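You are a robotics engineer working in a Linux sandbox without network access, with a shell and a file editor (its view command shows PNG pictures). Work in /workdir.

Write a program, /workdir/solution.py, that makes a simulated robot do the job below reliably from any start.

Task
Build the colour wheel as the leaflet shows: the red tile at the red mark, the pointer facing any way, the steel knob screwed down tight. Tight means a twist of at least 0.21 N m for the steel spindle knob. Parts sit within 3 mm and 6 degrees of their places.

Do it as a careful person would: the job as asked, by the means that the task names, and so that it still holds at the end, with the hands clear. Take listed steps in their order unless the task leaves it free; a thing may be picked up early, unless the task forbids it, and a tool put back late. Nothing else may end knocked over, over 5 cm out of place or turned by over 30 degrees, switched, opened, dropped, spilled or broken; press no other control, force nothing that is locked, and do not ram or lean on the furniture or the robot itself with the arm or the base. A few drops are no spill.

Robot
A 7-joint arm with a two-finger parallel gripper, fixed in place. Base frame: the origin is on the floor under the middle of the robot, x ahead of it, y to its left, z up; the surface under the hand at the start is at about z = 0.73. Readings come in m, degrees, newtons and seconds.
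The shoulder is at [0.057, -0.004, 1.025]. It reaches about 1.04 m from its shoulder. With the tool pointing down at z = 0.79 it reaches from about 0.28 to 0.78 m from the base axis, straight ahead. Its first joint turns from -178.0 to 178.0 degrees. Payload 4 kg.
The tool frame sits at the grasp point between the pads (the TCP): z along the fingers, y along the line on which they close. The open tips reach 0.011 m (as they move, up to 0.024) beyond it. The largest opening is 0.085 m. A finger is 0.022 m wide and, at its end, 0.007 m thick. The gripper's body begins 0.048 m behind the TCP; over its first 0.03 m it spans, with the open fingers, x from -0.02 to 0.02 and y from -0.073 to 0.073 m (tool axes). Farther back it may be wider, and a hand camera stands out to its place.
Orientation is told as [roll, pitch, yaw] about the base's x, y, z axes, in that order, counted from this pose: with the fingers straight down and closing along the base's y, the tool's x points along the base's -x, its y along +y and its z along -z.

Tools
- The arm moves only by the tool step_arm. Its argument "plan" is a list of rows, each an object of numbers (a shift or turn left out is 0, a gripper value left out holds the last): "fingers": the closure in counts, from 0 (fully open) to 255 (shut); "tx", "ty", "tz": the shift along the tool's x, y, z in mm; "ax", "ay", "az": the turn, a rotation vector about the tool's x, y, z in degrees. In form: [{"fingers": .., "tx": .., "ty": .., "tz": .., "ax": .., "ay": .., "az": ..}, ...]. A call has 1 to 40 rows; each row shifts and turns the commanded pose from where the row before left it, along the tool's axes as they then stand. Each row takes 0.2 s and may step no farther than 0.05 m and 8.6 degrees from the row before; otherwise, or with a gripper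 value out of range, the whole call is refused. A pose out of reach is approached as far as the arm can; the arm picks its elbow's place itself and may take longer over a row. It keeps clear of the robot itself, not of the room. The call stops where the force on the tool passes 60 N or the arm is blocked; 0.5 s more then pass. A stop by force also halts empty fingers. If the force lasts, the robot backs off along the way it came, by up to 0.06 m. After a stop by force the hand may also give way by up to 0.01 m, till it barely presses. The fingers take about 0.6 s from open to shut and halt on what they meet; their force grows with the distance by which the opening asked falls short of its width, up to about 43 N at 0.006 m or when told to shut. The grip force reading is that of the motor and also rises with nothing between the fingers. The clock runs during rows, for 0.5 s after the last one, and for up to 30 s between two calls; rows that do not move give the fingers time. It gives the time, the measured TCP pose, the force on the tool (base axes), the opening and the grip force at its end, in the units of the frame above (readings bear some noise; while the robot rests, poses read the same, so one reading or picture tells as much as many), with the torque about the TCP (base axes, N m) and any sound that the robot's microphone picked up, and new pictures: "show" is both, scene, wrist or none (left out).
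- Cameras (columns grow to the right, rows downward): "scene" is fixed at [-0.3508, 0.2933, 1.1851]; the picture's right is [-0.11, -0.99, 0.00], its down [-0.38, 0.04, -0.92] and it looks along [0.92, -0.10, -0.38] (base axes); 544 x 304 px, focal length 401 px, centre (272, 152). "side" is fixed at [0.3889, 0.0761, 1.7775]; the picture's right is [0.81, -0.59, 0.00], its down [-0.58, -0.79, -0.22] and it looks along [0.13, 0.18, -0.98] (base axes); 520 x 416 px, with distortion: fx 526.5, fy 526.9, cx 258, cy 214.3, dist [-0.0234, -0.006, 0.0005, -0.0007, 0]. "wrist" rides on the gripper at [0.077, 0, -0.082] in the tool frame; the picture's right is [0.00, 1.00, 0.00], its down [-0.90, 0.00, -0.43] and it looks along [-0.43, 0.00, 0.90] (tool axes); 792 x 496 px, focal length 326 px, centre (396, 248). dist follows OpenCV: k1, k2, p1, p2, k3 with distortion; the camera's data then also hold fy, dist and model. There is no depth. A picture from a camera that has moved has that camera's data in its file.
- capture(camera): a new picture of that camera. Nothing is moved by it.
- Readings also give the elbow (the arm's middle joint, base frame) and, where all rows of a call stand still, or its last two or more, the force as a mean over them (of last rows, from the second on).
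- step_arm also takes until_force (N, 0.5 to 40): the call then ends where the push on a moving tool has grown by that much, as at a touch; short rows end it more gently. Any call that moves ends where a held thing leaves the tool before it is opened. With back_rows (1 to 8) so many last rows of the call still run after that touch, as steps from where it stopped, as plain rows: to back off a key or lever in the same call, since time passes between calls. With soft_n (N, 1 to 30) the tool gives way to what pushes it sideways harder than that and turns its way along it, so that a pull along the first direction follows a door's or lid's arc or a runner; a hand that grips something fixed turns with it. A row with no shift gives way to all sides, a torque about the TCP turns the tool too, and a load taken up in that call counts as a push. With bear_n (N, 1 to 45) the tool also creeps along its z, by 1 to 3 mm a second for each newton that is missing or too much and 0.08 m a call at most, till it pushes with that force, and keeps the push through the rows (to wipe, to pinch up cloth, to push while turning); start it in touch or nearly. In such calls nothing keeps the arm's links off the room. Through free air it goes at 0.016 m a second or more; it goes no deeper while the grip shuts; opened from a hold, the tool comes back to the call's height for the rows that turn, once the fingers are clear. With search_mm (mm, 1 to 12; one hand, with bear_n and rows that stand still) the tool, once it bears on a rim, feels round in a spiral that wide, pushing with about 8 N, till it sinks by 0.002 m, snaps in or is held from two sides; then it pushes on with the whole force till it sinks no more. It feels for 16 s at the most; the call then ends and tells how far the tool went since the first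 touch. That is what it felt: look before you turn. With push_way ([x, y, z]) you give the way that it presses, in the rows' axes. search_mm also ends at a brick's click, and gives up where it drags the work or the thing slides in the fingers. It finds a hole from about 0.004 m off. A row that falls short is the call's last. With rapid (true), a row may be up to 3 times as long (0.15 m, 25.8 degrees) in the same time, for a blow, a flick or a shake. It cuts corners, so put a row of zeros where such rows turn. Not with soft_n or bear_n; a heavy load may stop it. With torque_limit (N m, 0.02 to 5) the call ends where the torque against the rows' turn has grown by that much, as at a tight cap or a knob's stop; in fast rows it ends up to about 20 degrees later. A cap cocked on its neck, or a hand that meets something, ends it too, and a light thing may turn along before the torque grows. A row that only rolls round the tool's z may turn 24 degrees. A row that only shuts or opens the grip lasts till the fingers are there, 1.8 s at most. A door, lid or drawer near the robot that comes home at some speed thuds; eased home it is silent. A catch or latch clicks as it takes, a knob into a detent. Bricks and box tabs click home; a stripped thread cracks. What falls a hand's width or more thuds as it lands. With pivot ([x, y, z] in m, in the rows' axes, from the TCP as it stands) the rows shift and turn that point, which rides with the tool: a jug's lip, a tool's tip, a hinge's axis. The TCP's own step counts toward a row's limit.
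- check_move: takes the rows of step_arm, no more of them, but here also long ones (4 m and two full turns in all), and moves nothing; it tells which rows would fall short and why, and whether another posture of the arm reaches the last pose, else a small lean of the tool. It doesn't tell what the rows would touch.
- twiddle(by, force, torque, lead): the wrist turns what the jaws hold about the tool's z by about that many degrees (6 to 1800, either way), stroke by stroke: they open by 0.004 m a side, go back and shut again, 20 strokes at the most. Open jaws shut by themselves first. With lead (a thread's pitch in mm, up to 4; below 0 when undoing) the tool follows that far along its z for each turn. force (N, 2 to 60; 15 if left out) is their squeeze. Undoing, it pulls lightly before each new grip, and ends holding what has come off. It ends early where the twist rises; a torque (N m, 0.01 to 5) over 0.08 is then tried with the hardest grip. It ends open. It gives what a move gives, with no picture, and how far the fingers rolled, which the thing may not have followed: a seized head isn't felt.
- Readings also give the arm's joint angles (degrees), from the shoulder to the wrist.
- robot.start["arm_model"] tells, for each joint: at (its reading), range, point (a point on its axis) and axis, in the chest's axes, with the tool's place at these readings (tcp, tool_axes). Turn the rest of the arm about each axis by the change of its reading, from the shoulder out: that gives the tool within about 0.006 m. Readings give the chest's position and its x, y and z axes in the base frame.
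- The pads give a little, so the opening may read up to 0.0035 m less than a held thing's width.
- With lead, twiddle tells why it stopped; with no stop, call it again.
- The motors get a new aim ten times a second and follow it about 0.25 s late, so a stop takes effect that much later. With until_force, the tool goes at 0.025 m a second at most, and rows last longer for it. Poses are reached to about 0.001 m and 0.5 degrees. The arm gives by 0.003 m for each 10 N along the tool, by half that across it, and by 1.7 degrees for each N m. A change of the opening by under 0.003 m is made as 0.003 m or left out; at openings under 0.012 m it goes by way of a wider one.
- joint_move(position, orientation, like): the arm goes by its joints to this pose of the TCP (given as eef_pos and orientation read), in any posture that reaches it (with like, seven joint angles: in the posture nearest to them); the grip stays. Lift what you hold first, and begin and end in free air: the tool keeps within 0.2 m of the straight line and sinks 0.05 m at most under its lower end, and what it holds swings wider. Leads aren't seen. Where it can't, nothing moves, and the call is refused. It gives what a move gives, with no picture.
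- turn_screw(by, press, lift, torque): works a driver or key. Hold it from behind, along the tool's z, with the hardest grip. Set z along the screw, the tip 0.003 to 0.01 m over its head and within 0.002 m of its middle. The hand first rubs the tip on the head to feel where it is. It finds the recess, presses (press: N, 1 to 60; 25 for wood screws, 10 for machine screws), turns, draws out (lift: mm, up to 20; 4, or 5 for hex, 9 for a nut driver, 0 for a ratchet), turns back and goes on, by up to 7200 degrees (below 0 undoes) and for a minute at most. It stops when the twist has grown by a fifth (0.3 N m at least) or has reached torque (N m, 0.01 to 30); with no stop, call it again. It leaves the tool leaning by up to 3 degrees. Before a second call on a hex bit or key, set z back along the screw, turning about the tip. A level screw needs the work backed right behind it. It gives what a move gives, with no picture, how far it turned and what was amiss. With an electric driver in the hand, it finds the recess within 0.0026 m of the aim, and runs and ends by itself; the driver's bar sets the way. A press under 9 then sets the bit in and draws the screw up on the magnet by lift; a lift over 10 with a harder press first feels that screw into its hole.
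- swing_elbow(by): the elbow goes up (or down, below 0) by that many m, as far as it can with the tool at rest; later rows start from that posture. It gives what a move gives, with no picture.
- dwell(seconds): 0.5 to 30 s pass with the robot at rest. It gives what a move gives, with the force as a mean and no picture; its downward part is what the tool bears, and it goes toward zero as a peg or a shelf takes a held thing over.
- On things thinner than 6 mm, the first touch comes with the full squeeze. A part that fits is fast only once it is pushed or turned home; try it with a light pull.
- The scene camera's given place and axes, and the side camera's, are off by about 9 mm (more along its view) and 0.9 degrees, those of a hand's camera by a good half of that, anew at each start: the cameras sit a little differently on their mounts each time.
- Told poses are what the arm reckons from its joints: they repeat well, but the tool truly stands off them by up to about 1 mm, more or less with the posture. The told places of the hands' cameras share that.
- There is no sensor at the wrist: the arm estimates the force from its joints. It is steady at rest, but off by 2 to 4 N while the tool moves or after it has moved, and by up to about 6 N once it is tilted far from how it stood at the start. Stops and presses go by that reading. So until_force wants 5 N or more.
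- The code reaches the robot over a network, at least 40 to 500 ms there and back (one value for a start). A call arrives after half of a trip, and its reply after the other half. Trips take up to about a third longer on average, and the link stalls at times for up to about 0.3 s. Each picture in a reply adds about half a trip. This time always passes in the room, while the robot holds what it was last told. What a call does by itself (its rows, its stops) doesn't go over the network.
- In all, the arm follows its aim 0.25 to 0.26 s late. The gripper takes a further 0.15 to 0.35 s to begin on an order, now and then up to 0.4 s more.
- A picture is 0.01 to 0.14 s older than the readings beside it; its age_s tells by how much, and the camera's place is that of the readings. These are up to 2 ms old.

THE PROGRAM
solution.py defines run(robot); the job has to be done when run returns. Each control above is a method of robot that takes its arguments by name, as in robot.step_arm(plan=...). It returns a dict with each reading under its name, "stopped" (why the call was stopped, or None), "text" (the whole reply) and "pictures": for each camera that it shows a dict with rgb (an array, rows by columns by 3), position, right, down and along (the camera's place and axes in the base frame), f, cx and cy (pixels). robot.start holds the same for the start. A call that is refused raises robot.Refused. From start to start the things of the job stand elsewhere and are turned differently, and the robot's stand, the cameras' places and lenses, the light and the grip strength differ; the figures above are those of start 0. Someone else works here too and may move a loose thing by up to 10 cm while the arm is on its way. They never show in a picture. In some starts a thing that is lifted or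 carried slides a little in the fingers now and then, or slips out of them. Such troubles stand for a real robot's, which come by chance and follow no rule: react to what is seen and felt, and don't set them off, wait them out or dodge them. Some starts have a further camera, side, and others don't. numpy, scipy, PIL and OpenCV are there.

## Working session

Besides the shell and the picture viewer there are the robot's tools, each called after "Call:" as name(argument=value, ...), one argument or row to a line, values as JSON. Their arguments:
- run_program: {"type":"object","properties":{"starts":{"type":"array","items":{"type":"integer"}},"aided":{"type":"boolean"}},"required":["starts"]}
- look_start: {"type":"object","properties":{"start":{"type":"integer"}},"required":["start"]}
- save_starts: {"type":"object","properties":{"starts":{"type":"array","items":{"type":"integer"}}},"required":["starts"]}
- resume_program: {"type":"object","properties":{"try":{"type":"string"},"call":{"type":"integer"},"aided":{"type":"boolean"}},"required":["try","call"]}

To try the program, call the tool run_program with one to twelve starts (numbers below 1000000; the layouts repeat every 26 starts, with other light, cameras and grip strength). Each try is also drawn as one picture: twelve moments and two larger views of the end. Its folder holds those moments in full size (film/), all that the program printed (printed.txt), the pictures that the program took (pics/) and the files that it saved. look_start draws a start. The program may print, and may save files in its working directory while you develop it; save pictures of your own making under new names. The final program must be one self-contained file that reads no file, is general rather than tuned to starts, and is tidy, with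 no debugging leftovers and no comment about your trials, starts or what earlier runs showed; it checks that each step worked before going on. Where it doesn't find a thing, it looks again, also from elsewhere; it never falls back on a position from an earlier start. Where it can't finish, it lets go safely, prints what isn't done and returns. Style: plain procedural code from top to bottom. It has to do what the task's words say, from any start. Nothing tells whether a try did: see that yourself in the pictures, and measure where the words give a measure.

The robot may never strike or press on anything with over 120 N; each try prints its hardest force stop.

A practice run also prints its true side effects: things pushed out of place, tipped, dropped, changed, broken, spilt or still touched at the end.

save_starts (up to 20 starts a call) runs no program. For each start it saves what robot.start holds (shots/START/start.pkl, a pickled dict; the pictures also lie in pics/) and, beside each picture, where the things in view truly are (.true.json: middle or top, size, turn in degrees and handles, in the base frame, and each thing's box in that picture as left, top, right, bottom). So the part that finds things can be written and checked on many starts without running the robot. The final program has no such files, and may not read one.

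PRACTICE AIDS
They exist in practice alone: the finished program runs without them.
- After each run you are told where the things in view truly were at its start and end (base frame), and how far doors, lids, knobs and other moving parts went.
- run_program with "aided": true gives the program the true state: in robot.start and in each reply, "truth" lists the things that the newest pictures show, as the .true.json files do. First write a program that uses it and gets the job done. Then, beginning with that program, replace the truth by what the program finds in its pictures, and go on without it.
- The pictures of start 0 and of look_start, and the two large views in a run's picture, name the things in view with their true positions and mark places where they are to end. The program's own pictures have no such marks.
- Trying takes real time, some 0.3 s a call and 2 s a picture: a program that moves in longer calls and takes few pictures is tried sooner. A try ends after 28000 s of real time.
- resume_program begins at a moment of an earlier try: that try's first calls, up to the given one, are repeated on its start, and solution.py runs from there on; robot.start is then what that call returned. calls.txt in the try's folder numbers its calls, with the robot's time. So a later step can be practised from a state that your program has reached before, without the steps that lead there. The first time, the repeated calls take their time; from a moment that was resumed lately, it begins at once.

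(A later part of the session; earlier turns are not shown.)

Call:
run_program(
  starts=[5011,5012,5013,5014,5015,5016,5017,5018,5019,5020,5021,5022],
)

```text
start 5011: the program ran to its end; ended at 2060 s after 544 calls; force stops 0; side effects: none; picture: runs/030_start5011/film.png
truly, at the start (base frame, m): red wheel tile middle [0.406, 0.577, 0.745], turned 171.0 degrees; orange wheel tile middle [0.826, 0.318, 0.747], turned 54.0 degrees; yellow wheel tile middle [0.488, 0.46, 0.747], turned 47.0 degrees; green wheel tile middle [0.679, 0.139, 0.747], turned 10.0 degrees; teal wheel tile middle [0.884, 0.242, 0.747], turned 158.0 degrees; blue wheel tile middle [0.353, 0.446, 0.747], turned -133.0 degrees; purple wheel tile middle [0.774, 0.174, 0.747], turned 49.0 degrees; pink wheel tile middle [0.562, 0.557, 0.747], turned -152.0 degrees; black tone disc middle [0.39, 0.365, 0.745], turned -151.0 degrees; grey tone disc middle [0.735, 0.256, 0.745], turned 144.0 degrees; white tone disc middle [0.305, 0.388, 0.741], turned -173.0 degrees; brass spacer middle [0.726, 0.039, 0.738], turned -135.0 degrees; wooden pointer middle [0.51, 0.256, 0.75], turned -45.0 degrees; steel spindle knob middle [0.612, 0.18, 0.747], turned -112.0 degrees
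truly, at the end (base frame, m): red wheel tile middle [0.67, 0.416, 0.763], turned -45.0 degrees; orange wheel tile middle [0.69, 0.368, 0.763], turned -90.0 degrees; yellow wheel tile middle [0.67, 0.32, 0.763], turned -135.0 degrees; green wheel tile middle [0.622, 0.3, 0.763], turned 180.0 degrees; teal wheel tile middle [0.574, 0.32, 0.763], turned 135.0 degrees; blue wheel tile middle [0.554, 0.368, 0.763], turned 90.0 degrees; purple wheel tile middle [0.574, 0.416, 0.763], turned 45.0 degrees; pink wheel tile middle [0.622, 0.436, 0.763], turned 0.0 degrees; black tone disc middle [0.622, 0.367, 0.761], turned 33.0 degrees; grey tone disc middle [0.623, 0.367, 0.773], turned -89.0 degrees; white tone disc middle [0.622, 0.367, 0.785], turned -23.0 degrees; brass spacer middle [0.622, 0.368, 0.799], turned 62.0 degrees; wooden pointer middle [0.621, 0.368, 0.811], turned -46.0 degrees; steel spindle knob middle [0.622, 0.368, 0.824], turned -90.0 degrees; colour wheel base middle [0.622, 0.368, 0.786], turned -45.0 degrees; colour wheel board middle [0.601, 0.347, 0.738], turned -45.0 degrees
The pink part has slipped out of the fingers.
The colour wheel is built and the knob is tight.

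start 5012: the program ran to its end; ended at 1744 s after 479 calls; force stops 0; side effects: none; picture: runs/030_start5012/film.png
truly, at the start (base frame, m): red wheel tile middle [0.437, 0.584, 0.747], turned -55.0 degrees; orange wheel tile middle [0.67, 0.241, 0.747], turned -152.0 degrees; yellow wheel tile middle [0.382, 0.424, 0.747], turned 47.0 degrees; green wheel tile middle [0.538, 0.022, 0.746], turned 138.0 degrees; teal wheel tile middle [0.777, 0.205, 0.747], turned 174.0 degrees; blue wheel tile middle [0.213, 0.356, 0.747], turned -93.0 degrees; purple wheel tile middle [0.69, 0.135, 0.747], turned 76.0 degrees; pink wheel tile middle [0.456, 0.499, 0.747], turned -138.0 degrees; black tone disc middle [0.322, 0.484, 0.745], turned -45.0 degrees; grey tone disc middle [0.593, 0.169, 0.745], turned -30.0 degrees; white tone disc middle [0.289, 0.32, 0.745], turned 20.0 degrees; brass spacer middle [0.594, 0.094, 0.747], turned 55.0 degrees; wooden pointer middle [0.404, 0.221, 0.75], turned -45.0 degrees; steel spindle knob middle [0.495, 0.101, 0.747], turned -15.0 degrees; colour wheel board middle [0.495, 0.311, 0.738], turned -45.0 degrees; colour wheel base middle [0.516, 0.333, 0.786], turned -45.0 degrees
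truly, at the end (base frame, m): red wheel tile middle [0.564, 0.381, 0.763], turned -45.0 degrees; orange wheel tile middle [0.583, 0.333, 0.763], turned -90.0 degrees; yellow wheel tile middle [0.564, 0.285, 0.763], turned -135.0 degrees; green wheel tile middle [0.516, 0.265, 0.763], turned 180.0 degrees; teal wheel tile middle [0.468, 0.285, 0.763], turned 135.0 degrees; blue wheel tile middle [0.448, 0.333, 0.763], turned 90.0 degrees; purple wheel tile middle [0.468, 0.381, 0.763], turned 45.0 degrees; pink wheel tile middle [0.516, 0.4, 0.763], turned 0.0 degrees; black tone disc middle [0.516, 0.333, 0.761], turned 172.0 degrees; grey tone disc middle [0.515, 0.333, 0.773], turned 177.0 degrees; white tone disc middle [0.516, 0.333, 0.785], turned -145.0 degrees; brass spacer middle [0.516, 0.333, 0.799], turned -70.0 degrees; wooden pointer middle [0.516, 0.333, 0.811], turned 105.0 degrees; steel spindle knob middle [0.516, 0.333, 0.824], turned -33.0 degrees; colour wheel base middle [0.516, 0.333, 0.786], turned -45.0 degrees; colour wheel board middle [0.495, 0.311, 0.738], turned -45.0 degrees
The colour wheel is built and the knob is tight.

start 5013: the program ran to its end; ended at 1724 s after 479 calls; force stops 0; side effects: none; picture: runs/030_start5013/film.png
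truly, at the start (base frame, m): red wheel tile middle [0.456, 0.551, 0.747], turned -40.0 degrees; orange wheel tile middle [0.761, 0.258, 0.747], turned -154.0 degrees; yellow wheel tile middle [0.399, 0.39, 0.747], turned -123.0 degrees; green wheel tile middle [0.57, 0.02, 0.747], turned -134.0 degrees; teal wheel tile middle [0.821, 0.158, 0.747], turned 49.0 degrees; blue wheel tile middle [0.274, 0.343, 0.747], turned 102.0 degrees; purple wheel tile middle [0.686, 0.099, 0.747], turned 77.0 degrees; pink wheel tile middle [0.459, 0.446, 0.747], turned 127.0 degrees; black tone disc middle [0.343, 0.475, 0.745], turned 69.0 degrees; grey tone disc middle [0.643, 0.163, 0.745], turned -45.0 degrees; white tone disc middle [0.348, 0.294, 0.745], turned 98.0 degrees; brass spacer middle [0.597, -0.022, 0.747], turned -156.0 degrees; wooden pointer middle [0.44, 0.185, 0.75], turned -45.0 degrees; steel spindle knob middle [0.496, 0.084, 0.747], turned -175.0 degrees; colour wheel board middle [0.53, 0.276, 0.738], turned -45.0 degrees
truly, at the end (base frame, m): red wheel tile middle [0.6, 0.345, 0.763], turned -45.0 degrees; orange wheel tile middle [0.62, 0.297, 0.763], turned -90.0 degrees; yellow wheel tile middle [0.6, 0.249, 0.763], turned -135.0 degrees; green wheel tile middle [0.552, 0.229, 0.763], turned 180.0 degrees; teal wheel tile middle [0.504, 0.249, 0.763], turned 135.0 degrees; blue wheel tile middle [0.483, 0.297, 0.763], turned 90.0 degrees; purple wheel tile middle [0.504, 0.345, 0.763], turned 45.0 degrees; pink wheel tile middle [0.552, 0.365, 0.763], turned 0.0 degrees; black tone disc middle [0.552, 0.297, 0.761], turned -105.0 degrees; grey tone disc middle [0.552, 0.297, 0.773], turned 96.0 degrees; white tone disc middle [0.552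, 0.297, 0.785], turned -156.0 degrees; brass spacer middle [0.552, 0.297, 0.799], turned -38.0 degrees; wooden pointer middle [0.553, 0.298, 0.811], turned 74.0 degrees; steel spindle knob middle [0.552, 0.297, 0.824], turned -179.0 degrees; colour wheel base middle [0.552, 0.297, 0.786], turned -45.0 degrees; colour wheel board middle [0.53, 0.276, 0.738], turned -45.0 degrees
The colour wheel is built and the knob is tight.

start 5014: the program ran to its end; ended at 1741 s after 499 calls; force stops 0; side effects: none; picture: runs/030_start5014/film.png
truly, at the start (base frame, m): red wheel tile middle [0.37, 0.624, 0.747], turned -138.0 degrees; orange wheel tile middle [0.715, 0.379, 0.747], turned -28.0 degrees; yellow wheel tile middle [0.382, 0.495, 0.747], turned 47.0 degrees; green wheel tile middle [0.587, 0.074, 0.747], turned -11.0 degrees; teal wheel tile middle [0.742, 0.283, 0.747], turned 42.0 degrees; blue wheel tile middle [0.215, 0.449, 0.747], turned 69.0 degrees; purple wheel tile middle [0.649, 0.2, 0.747], turned -79.0 degrees; pink wheel tile middle [0.456, 0.554, 0.747], turned 27.0 degrees; black tone disc middle [0.319, 0.424, 0.745], turned -87.0 degrees; grey tone disc middle [0.616, 0.304, 0.745], turned -57.0 degrees; white tone disc middle [0.46, 0.662, 0.744], turned -132.0 degrees; brass spacer middle [0.442, 0.197, 0.747], turned 83.0 degrees; wooden pointer middle [0.404, 0.291, 0.75], turned -45.0 degrees; steel spindle knob middle [0.484, 0.209, 0.747], turned -45.0 degrees
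truly, at the end (base frame, m): red wheel tile middle [0.564, 0.452, 0.763], turned -46.0 degrees; orange wheel tile middle [0.584, 0.404, 0.763], turned -89.0 degrees; yellow wheel tile middle [0.564, 0.356, 0.763], turned -135.0 degrees; green wheel tile middle [0.516, 0.336, 0.763], turned 180.0 degrees; teal wheel tile middle [0.468, 0.355, 0.763], turned 135.0 degrees; blue wheel tile middle [0.449, 0.404, 0.763], turned 90.0 degrees; purple wheel tile middle [0.468, 0.452, 0.763], turned 45.0 degrees; pink wheel tile middle [0.517, 0.471, 0.763], turned 0.0 degrees; black tone disc middle [0.516, 0.403, 0.761], turned 126.0 degrees; grey tone disc middle [0.516, 0.404, 0.773], turned 125.0 degrees; white tone disc middle [0.516, 0.403, 0.785], turned 101.0 degrees; brass spacer middle [0.517, 0.404, 0.799], turned -44.0 degrees; wooden pointer middle [0.516, 0.404, 0.811], turned 105.0 degrees; steel spindle knob middle [0.516, 0.403, 0.824], turned -59.0 degrees; colour wheel base middle [0.516, 0.403, 0.786], turned -45.0 degrees; colour wheel board middle [0.495, 0.382, 0.738], turned -45.0 degrees
The blue part has slipped out of the fingers.
The colour wheel is built and the knob is tight.

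start 5015: the program ran to its end; ended at 1625 s after 472 calls; force stops 0; side effects: none; picture: runs/030_start5015/film.png
truly, at the start (base frame, m): red wheel tile middle [0.454, 0.569, 0.747], turned 164.0 degrees; orange wheel tile middle [0.718, 0.237, 0.747], turned -138.0 degrees; yellow wheel tile middle [0.401, 0.363, 0.747], turned 138.0 degrees; green wheel tile middle [0.701, 0.022, 0.745], turned -54.0 degrees; teal wheel tile middle [0.817, 0.149, 0.747], turned 171.0 degrees; blue wheel tile middle [0.279, 0.399, 0.747], turned 46.0 degrees; purple wheel tile middle [0.719, 0.108, 0.747], turned -63.0 degrees; pink wheel tile middle [0.491, 0.463, 0.747], turned -138.0 degrees; black tone disc middle [0.346, 0.495, 0.745], turned -18.0 degrees; grey tone disc middle [0.643, 0.163, 0.745], turned -45.0 degrees; white tone disc middle [0.571, 0.12, 0.745], turned 21.0 degrees; brass spacer middle [0.835, 0.24, 0.738], turned 136.0 degrees; wooden pointer middle [0.44, 0.185, 0.75], turned -45.0 degrees; steel spindle knob middle [0.507, 0.047, 0.742], turned -79.0 degrees
truly, at the end (base frame, m): red wheel tile middle [0.6, 0.345, 0.763], turned -45.0 degrees; orange wheel tile middle [0.62, 0.297, 0.763], turned -90.0 degrees; yellow wheel tile middle [0.6, 0.249, 0.763], turned -135.0 degrees; green wheel tile middle [0.551, 0.229, 0.763], turned 180.0 degrees; teal wheel tile middle [0.504, 0.249, 0.763], turned 135.0 degrees; blue wheel tile middle [0.484, 0.298, 0.763], turned 90.0 degrees; purple wheel tile middle [0.504, 0.345, 0.763], turned 44.0 degrees; pink wheel tile middle [0.552, 0.365, 0.763], turned -1.0 degrees; black tone disc middle [0.552, 0.297, 0.761], turned 150.0 degrees; grey tone disc middle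 [0.552, 0.297, 0.773], turned 77.0 degrees; white tone disc middle [0.552, 0.297, 0.785], turned 135.0 degrees; brass spacer middle [0.552, 0.297, 0.799], turned -92.0 degrees; wooden pointer middle [0.552, 0.297, 0.811], turned 74.0 degrees; steel spindle knob middle [0.552, 0.297, 0.824], turned -27.0 degrees; colour wheel base middle [0.552, 0.297, 0.786], turned -45.0 degrees; colour wheel board middle [0.53, 0.276, 0.738], turned -45.0 degrees
The colour wheel is built and the knob is tight.

start 5016: the program ran to its end; ended at 1775 s after 484 calls; force stops 0; side effects: none; picture: runs/030_start5016/film.png
truly, at the start (base frame, m): red wheel tile middle [0.502, 0.523, 0.747], turned 49.0 degrees; orange wheel tile middle [0.788, 0.237, 0.747], turned -138.0 degrees; yellow wheel tile middle [0.488, 0.389, 0.747], turned 47.0 degrees; green wheel tile middle [0.664, 0.017, 0.747], turned -128.0 degrees; teal wheel tile middle [0.913, 0.185, 0.747], turned 104.0 degrees; blue wheel tile middle [0.334, 0.409, 0.747], turned 58.0 degrees; purple wheel tile middle [0.807, 0.087, 0.747], turned -56.0 degrees; pink wheel tile middle [0.561, 0.476, 0.747], turned 9.0 degrees; black tone disc middle [0.428, 0.449, 0.745], turned -45.0 degrees; grey tone disc middle [0.749, 0.138, 0.745], turned 140.0 degrees; white tone disc middle [0.423, 0.282, 0.745], turned -152.0 degrees; brass spacer middle [0.525, 0.1, 0.738], turned -72.0 degrees; wooden pointer middle [0.51, 0.185, 0.75], turned -45.0 degrees; steel spindle knob middle [0.59, 0.103, 0.747], turned -45.0 degrees; colour wheel board middle [0.601, 0.276, 0.738], turned -45.0 degrees; colour wheel base middle [0.622, 0.297, 0.786], turned -45.0 degrees
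truly, at the end (base frame, m): red wheel tile middle [0.671, 0.345, 0.763], turned -45.0 degrees; orange wheel tile middle [0.69, 0.296, 0.763], turned -89.0 degrees; yellow wheel tile middle [0.67, 0.248, 0.763], turned -135.0 degrees; green wheel tile middle [0.623, 0.229, 0.763], turned 180.0 degrees; teal wheel tile middle [0.574, 0.249, 0.763], turned 135.0 degrees; blue wheel tile middle [0.555, 0.297, 0.763], turned 90.0 degrees; purple wheel tile middle [0.574, 0.345, 0.763], turned 45.0 degrees; pink wheel tile middle [0.622, 0.365, 0.763], turned 0.0 degrees; black tone disc middle [0.623, 0.297, 0.761], turned 117.0 degrees; grey tone disc middle [0.623, 0.297, 0.773], turned -90.0 degrees; white tone disc middle [0.622, 0.297, 0.785], turned -2.0 degrees; brass spacer middle [0.623, 0.297, 0.799], turned -131.0 degrees; wooden pointer middle [0.623, 0.297, 0.811], turned -15.0 degrees; steel spindle knob middle [0.622, 0.297, 0.824], turned -60.0 degrees; colour wheel base middle [0.622, 0.297, 0.786], turned -45.0 degrees; colour wheel board middle [0.601, 0.276, 0.738], turned -45.0 degrees
The colour wheel is built and the knob is tight.

start 5017: the program ran to its end; ended at 1787 s after 473 calls; force stops 0; side effects: none; picture: runs/030_start5017/film.png
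truly, at the start (base frame, m): red wheel tile middle [0.367, 0.531, 0.747], turned 165.0 degrees; orange wheel tile middle [0.631, 0.229, 0.747], turned -140.0 degrees; yellow wheel tile middle [0.374, 0.412, 0.747], turned -40.0 degrees; green wheel tile middle [0.604, 0.026, 0.747], turned -89.0 degrees; teal wheel tile middle [0.729, 0.202, 0.747], turned 133.0 degrees; blue wheel tile middle [0.247, 0.397, 0.747], turned 7.0 degrees; purple wheel tile middle [0.668, 0.138, 0.747], turned 49.0 degrees; pink wheel tile middle [0.476, 0.501, 0.747], turned 60.0 degrees; black tone disc middle [0.287, 0.487, 0.745], turned 102.0 degrees; grey tone disc middle [0.798, 0.259, 0.743], turned 166.0 degrees; white tone disc middle [0.293, 0.306, 0.745], turned 172.0 degrees; brass spacer middle [0.664, 0.056, 0.738], turned -4.0 degrees; wooden pointer middle [0.404, 0.221, 0.75], turned -45.0 degrees; steel spindle knob middle [0.544, 0.167, 0.747], turned 66.0 degrees
truly, at the end (base frame, m): red wheel tile middle [0.564, 0.381, 0.763], turned -45.0 degrees; orange wheel tile middle [0.584, 0.333, 0.763], turned -90.0 degrees; yellow wheel tile middle [0.564, 0.285, 0.763], turned -135.0 degrees; green wheel tile middle [0.516, 0.265, 0.763], turned -180.0 degrees; teal wheel tile middle [0.468, 0.285, 0.763], turned 135.0 degrees; blue wheel tile middle [0.448, 0.333, 0.763], turned 90.0 degrees; purple wheel tile middle [0.468, 0.381, 0.763], turned 45.0 degrees; pink wheel tile middle [0.516, 0.401, 0.763], turned 0.0 degrees; black tone disc middle [0.516, 0.332, 0.761], turned -69.0 degrees; grey tone disc middle [0.516, 0.333, 0.773], turned -48.0 degrees; white tone disc middle [0.516, 0.332, 0.785], turned -113.0 degrees; brass spacer middle [0.516,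 0.333, 0.799], turned -65.0 degrees; wooden pointer middle [0.516, 0.332, 0.811], turned 74.0 degrees; steel spindle knob middle [0.516, 0.333, 0.824], turned 34.0 degrees; colour wheel base middle [0.516, 0.333, 0.786], turned -45.0 degrees; colour wheel board middle [0.495, 0.311, 0.738], turned -45.0 degrees
The colour wheel is built and the knob is tight.

start 5018: the program ran to its end; ended at 2019 s after 490 calls; force stops 0; side effects: none; picture: runs/030_start5018/film.png
truly, at the start (base frame, m): red wheel tile middle [0.45, 0.55, 0.747], turned -149.0 degrees; orange wheel tile middle [0.718, 0.237, 0.747], turned -138.0 degrees; yellow wheel tile middle [0.349, 0.344, 0.747], turned -16.0 degrees; green wheel tile middle [0.657, 0.002, 0.747], turned 64.0 degrees; teal wheel tile middle [0.778, 0.177, 0.747], turned 42.0 degrees; blue wheel tile middle [0.223, 0.394, 0.744], turned -70.0 degrees; purple wheel tile middle [0.728, 0.067, 0.747], turned -83.0 degrees; pink wheel tile middle [0.491, 0.463, 0.747], turned -138.0 degrees; black tone disc middle [0.329, 0.445, 0.745], turned 133.0 degrees; grey tone disc middle [0.631, 0.13, 0.745], turned -44.0 degrees; white tone disc middle [0.353, 0.252, 0.745], turned 134.0 degrees; brass spacer middle [0.505, 0.029, 0.738], turned -45.0 degrees; wooden pointer middle [0.44, 0.185, 0.75], turned -45.0 degrees; steel spindle knob middle [0.538, 0.082, 0.747], turned -48.0 degrees; colour wheel board middle [0.53, 0.276, 0.738], turned -45.0 degrees; colour wheel base middle [0.551, 0.297, 0.786], turned -45.0 degrees
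truly, at the end (base frame, m): red wheel tile middle [0.6, 0.343, 0.763], turned -46.0 degrees; orange wheel tile middle [0.619, 0.295, 0.763], turned -91.0 degrees; yellow wheel tile middle [0.598, 0.247, 0.763], turned -136.0 degrees; green wheel tile middle [0.55, 0.228, 0.763], turned 179.0 degrees; teal wheel tile middle [0.503, 0.249, 0.763], turned 134.0 degrees; blue wheel tile middle [0.484, 0.298, 0.763], turned 90.0 degrees; purple wheel tile middle [0.504, 0.345, 0.763], turned 45.0 degrees; pink wheel tile middle [0.552, 0.364, 0.763], turned -1.0 degrees; black tone disc middle [0.551, 0.296, 0.761], turned -7.0 degrees; grey tone disc middle [0.551, 0.296, 0.773], turned -23.0 degrees; white tone disc middle [0.552, 0.295, 0.785], turned -54.0 degrees; brass spacer middle [0.552, 0.296, 0.799], turned -179.0 degrees; wooden pointer middle [0.552, 0.297, 0.811], turned 73.0 degrees; steel spindle knob middle [0.552, 0.296, 0.824], turned -59.0 degrees; colour wheel base middle [0.552, 0.296, 0.786], turned -46.0 degrees; colour wheel board middle [0.53, 0.276, 0.738], turned -45.0 degrees
The colour wheel is built and the knob is tight.

start 5019: the program ran to its end; ended at 1821 s after 490 calls; force stops 0; side effects: none; picture: runs/030_start5019/film.png
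truly, at the start (base frame, m): red wheel tile middle [0.467, 0.488, 0.747], turned 49.0 degrees; orange wheel tile middle [0.753, 0.202, 0.747], turned -138.0 degrees; yellow wheel tile middle [0.453, 0.354, 0.747], turned 47.0 degrees; green wheel tile middle [0.715, -0.016, 0.747], turned -47.0 degrees; teal wheel tile middle [0.813, 0.141, 0.747], turned 42.0 degrees; blue wheel tile middle [0.256, 0.357, 0.744], turned -123.0 degrees; purple wheel tile middle [0.772, 0.045, 0.747], turned 135.0 degrees; pink wheel tile middle [0.527, 0.428, 0.747], turned -138.0 degrees; black tone disc middle [0.378, 0.405, 0.745], turned 95.0 degrees; grey tone disc middle [0.673, -0.069, 0.744], turned 122.0 degrees; white tone disc middle [0.335, 0.221, 0.742], turned 107.0 degrees; brass spacer middle [0.624, 0.125, 0.747], turned -135.0 degrees; wooden pointer middle [0.475, 0.15, 0.75], turned -45.0 degrees; steel spindle knob middle [0.559, 0.045, 0.747], turned -152.0 degrees; colour wheel base middle [0.587, 0.262, 0.786], turned -45.0 degrees; colour wheel board middle [0.566, 0.24, 0.738], turned -45.0 degrees
truly, at the end (base frame, m): red wheel tile middle [0.635, 0.31, 0.763], turned -45.0 degrees; orange wheel tile middle [0.655, 0.262, 0.763], turned -91.0 degrees; yellow wheel tile middle [0.635, 0.214, 0.763], turned -134.0 degrees; green wheel tile middle [0.587, 0.194, 0.763], turned -180.0 degrees; teal wheel tile middle [0.539, 0.214, 0.763], turned 135.0 degrees; blue wheel tile middle [0.519, 0.262, 0.763], turned 90.0 degrees; purple wheel tile middle [0.539, 0.31, 0.763], turned 45.0 degrees; pink wheel tile middle [0.587, 0.33, 0.763], turned 0.0 degrees; black tone disc middle [0.587, 0.262, 0.761], turned -57.0 degrees; grey tone disc middle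 [0.586, 0.262, 0.773], turned 93.0 degrees; white tone disc middle [0.587, 0.262, 0.785], turned 98.0 degrees; brass spacer middle [0.587, 0.261, 0.799], turned -139.0 degrees; wooden pointer middle [0.587, 0.262, 0.811], turned -45.0 degrees; steel spindle knob middle [0.587, 0.262, 0.824], turned -148.0 degrees; colour wheel base middle [0.587, 0.262, 0.786], turned -45.0 degrees; colour wheel board middle [0.566, 0.24, 0.738], turned -45.0 degrees
The yellow part has slipped out of the fingers.
The colour wheel is built and the knob is tight.

start 5020: the program ran to its end; ended at 1815 s after 472 calls; force stops 0; side effects: none; picture: runs/030_start5020/film.png
truly, at the start (base frame, m): red wheel tile middle [0.454, 0.569, 0.747], turned 125.0 degrees; orange wheel tile middle [0.718, 0.237, 0.747], turned -138.0 degrees; yellow wheel tile middle [0.417, 0.389, 0.747], turned 47.0 degrees; green wheel tile middle [0.578, 0.022, 0.747], turned -50.0 degrees; teal wheel tile middle [0.787, 0.135, 0.747], turned -7.0 degrees; blue wheel tile middle [0.23, 0.395, 0.745], turned -134.0 degrees; purple wheel tile middle [0.73, 0.058, 0.746], turned 126.0 degrees; pink wheel tile middle [0.491, 0.463, 0.747], turned -138.0 degrees; black tone disc middle [0.345, 0.484, 0.745], turned 74.0 degrees; grey tone disc middle [0.635, 0.118, 0.745], turned -171.0 degrees; white tone disc middle [0.334, 0.278, 0.745], turned 23.0 degrees; brass spacer middle [0.489, 0.095, 0.747], turned -20.0 degrees; wooden pointer middle [0.44, 0.185, 0.75], turned -45.0 degrees; steel spindle knob middle [0.537, 0.08, 0.747], turned 110.0 degrees; colour wheel board middle [0.53, 0.276, 0.738], turned -45.0 degrees; colour wheel base middle [0.551, 0.297, 0.786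], turned -45.0 degrees
truly, at the end (base frame, m): red wheel tile middle [0.599, 0.346, 0.763], turned -45.0 degrees; orange wheel tile middle [0.619, 0.298, 0.763], turned -90.0 degrees; yellow wheel tile middle [0.599, 0.25, 0.763], turned -135.0 degrees; green wheel tile middle [0.552, 0.23, 0.763], turned -180.0 degrees; teal wheel tile middle [0.504, 0.25, 0.763], turned 135.0 degrees; blue wheel tile middle [0.483, 0.298, 0.763], turned 90.0 degrees; purple wheel tile middle [0.503, 0.346, 0.763], turned 45.0 degrees; pink wheel tile middle [0.551, 0.366, 0.763], turned 0.0 degrees; black tone disc middle [0.552, 0.298, 0.761], turned -76.0 degrees; grey tone disc middle [0.552, 0.298, 0.773], turned 30.0 degrees; white tone disc middle [0.551, 0.298, 0.785], turned -110.0 degrees; brass spacer middle [0.551, 0.298, 0.799], turned -115.0 degrees; wooden pointer middle [0.552, 0.298, 0.811], turned 44.0 degrees; steel spindle knob middle [0.551, 0.298, 0.824], turned 88.0 degrees; colour wheel base middle [0.551, 0.298, 0.786], turned -45.0 degrees; colour wheel board middle [0.53, 0.276, 0.738], turned -45.0 degrees
The colour wheel is built and the knob is tight.

start 5021: the program ran to its end; ended at 1655 s after 467 calls; force stops 0; side effects: none; picture: runs/030_start5021/film.png
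truly, at the start (base frame, m): red wheel tile middle [0.439, 0.555, 0.747], turned -23.0 degrees; orange wheel tile middle [0.689, 0.223, 0.747], turned 135.0 degrees; yellow wheel tile middle [0.417, 0.389, 0.747], turned 47.0 degrees; green wheel tile middle [0.648, -0.034, 0.744], turned -13.0 degrees; teal wheel tile middle [0.778, 0.177, 0.747], turned 42.0 degrees; blue wheel tile middle [0.307, 0.372, 0.747], turned 138.0 degrees; purple wheel tile middle [0.704, 0.103, 0.747], turned 49.0 degrees; pink wheel tile middle [0.491, 0.463, 0.747], turned -138.0 degrees; black tone disc middle [0.382, 0.481, 0.745], turned -69.0 degrees; grey tone disc middle [0.643, 0.163, 0.745], turned -45.0 degrees; white tone disc middle [0.274, 0.325, 0.745], turned -138.0 degrees; brass spacer middle [0.827, 0.218, 0.747], turned 77.0 degrees; wooden pointer middle [0.44, 0.185, 0.75], turned -45.0 degrees; steel spindle knob middle [0.52, 0.103, 0.747], turned -45.0 degrees; colour wheel board middle [0.53, 0.276, 0.738], turned -45.0 degrees; colour wheel base middle [0.552, 0.297, 0.786], turned -45.0 degrees
truly, at the end (base frame, m): red wheel tile middle [0.6, 0.345, 0.763], turned -45.0 degrees; orange wheel tile middle [0.619, 0.297, 0.763], turned -90.0 degrees; yellow wheel tile middle [0.6, 0.249, 0.763], turned -135.0 degrees; green wheel tile middle [0.552, 0.228, 0.763], turned -180.0 degrees; teal wheel tile middle [0.504, 0.249, 0.763], turned 135.0 degrees; blue wheel tile middle [0.484, 0.297, 0.763], turned 90.0 degrees; purple wheel tile middle [0.504, 0.345, 0.763], turned 44.0 degrees; pink wheel tile middle [0.551, 0.364, 0.763], turned 0.0 degrees; black tone disc middle [0.551, 0.297, 0.761], turned -178.0 degrees; grey tone disc middle [0.552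, 0.296, 0.773], turned -162.0 degrees; white tone disc middle [0.552, 0.296, 0.785], turned -60.0 degrees; brass spacer middle [0.551, 0.297, 0.799], turned -26.0 degrees; wooden pointer middle [0.551, 0.297, 0.811], turned 44.0 degrees; steel spindle knob middle [0.552, 0.297, 0.824], turned 29.0 degrees; colour wheel base middle [0.552, 0.297, 0.786], turned -45.0 degrees; colour wheel board middle [0.53, 0.276, 0.738], turned -45.0 degrees
The colour wheel is built and the knob is tight.

start 5022: the program ran to its end; ended at 1693 s after 503 calls; force stops 0; side effects: none; picture: runs/030_start5022/film.png
truly, at the start (base frame, m): red wheel tile middle [0.556, 0.518, 0.747], turned 148.0 degrees; orange wheel tile middle [0.806, 0.184, 0.747], turned 0.0 degrees; yellow wheel tile middle [0.499, 0.337, 0.747], turned -15.0 degrees; green wheel tile middle [0.757, -0.029, 0.747], turned 86.0 degrees; teal wheel tile middle [0.937, 0.162, 0.747], turned 9.0 degrees; blue wheel tile middle [0.33, 0.348, 0.747], turned 34.0 degrees; purple wheel tile middle [0.81, 0.067, 0.747], turned 49.0 degrees; pink wheel tile middle [0.557, 0.421, 0.747], turned -38.0 degrees; black tone disc middle [0.419, 0.43, 0.745], turned 120.0 degrees; grey tone disc middle [0.75, 0.127, 0.745], turned -45.0 degrees; white tone disc middle [0.471, 0.221, 0.745], turned 84.0 degrees; brass spacer middle [0.628, 0.025, 0.747], turned -166.0 degrees; wooden pointer middle [0.546, 0.15, 0.75], turned -45.0 degrees; steel spindle knob middle [0.653, 0.059, 0.747], turned 40.0 degrees
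truly, at the end (base frame, m): red wheel tile middle [0.706, 0.31, 0.763], turned -45.0 degrees; orange wheel tile middle [0.726, 0.262, 0.763], turned -90.0 degrees; yellow wheel tile middle [0.706, 0.214, 0.763], turned -135.0 degrees; green wheel tile middle [0.657, 0.194, 0.763], turned -180.0 degrees; teal wheel tile middle [0.61, 0.213, 0.763], turned 135.0 degrees; blue wheel tile middle [0.59, 0.262, 0.763], turned 90.0 degrees; purple wheel tile middle [0.61, 0.31, 0.763], turned 45.0 degrees; pink wheel tile middle [0.657, 0.329, 0.763], turned 0.0 degrees; black tone disc middle [0.657, 0.261, 0.761], turned -52.0 degrees; grey tone disc middle [0.658, 0.262, 0.773], turned 135.0 degrees; white tone disc middle [0.658, 0.261, 0.785], turned -156.0 degrees; brass spacer middle [0.658, 0.261, 0.799], turned -78.0 degrees; wooden pointer middle [0.658, 0.262, 0.811], turned 44.0 degrees; steel spindle knob middle [0.658, 0.262, 0.824], turned 61.0 degrees; colour wheel base middle [0.658, 0.262, 0.786], turned -45.0 degrees; colour wheel board middle [0.636, 0.24, 0.738], turned -45.0 degrees
The colour wheel is built and the knob is tight.
```

```bash
cd /workdir && cmp solution.py final_v6.py && python -m py_compile solution.py && echo ok; grep -c slipped runs/029_*/printed.txt runs/030_*/printed.txt | grep -v ":0"; grep -L "is built" runs/029_*/printed.txt runs/030_*/printed.txt
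```

```text
ok
runs/029_start5004/printed.txt:3
runs/030_start5011/printed.txt:1
runs/030_start5014/printed.txt:1
runs/030_start5019/printed.txt:1
```

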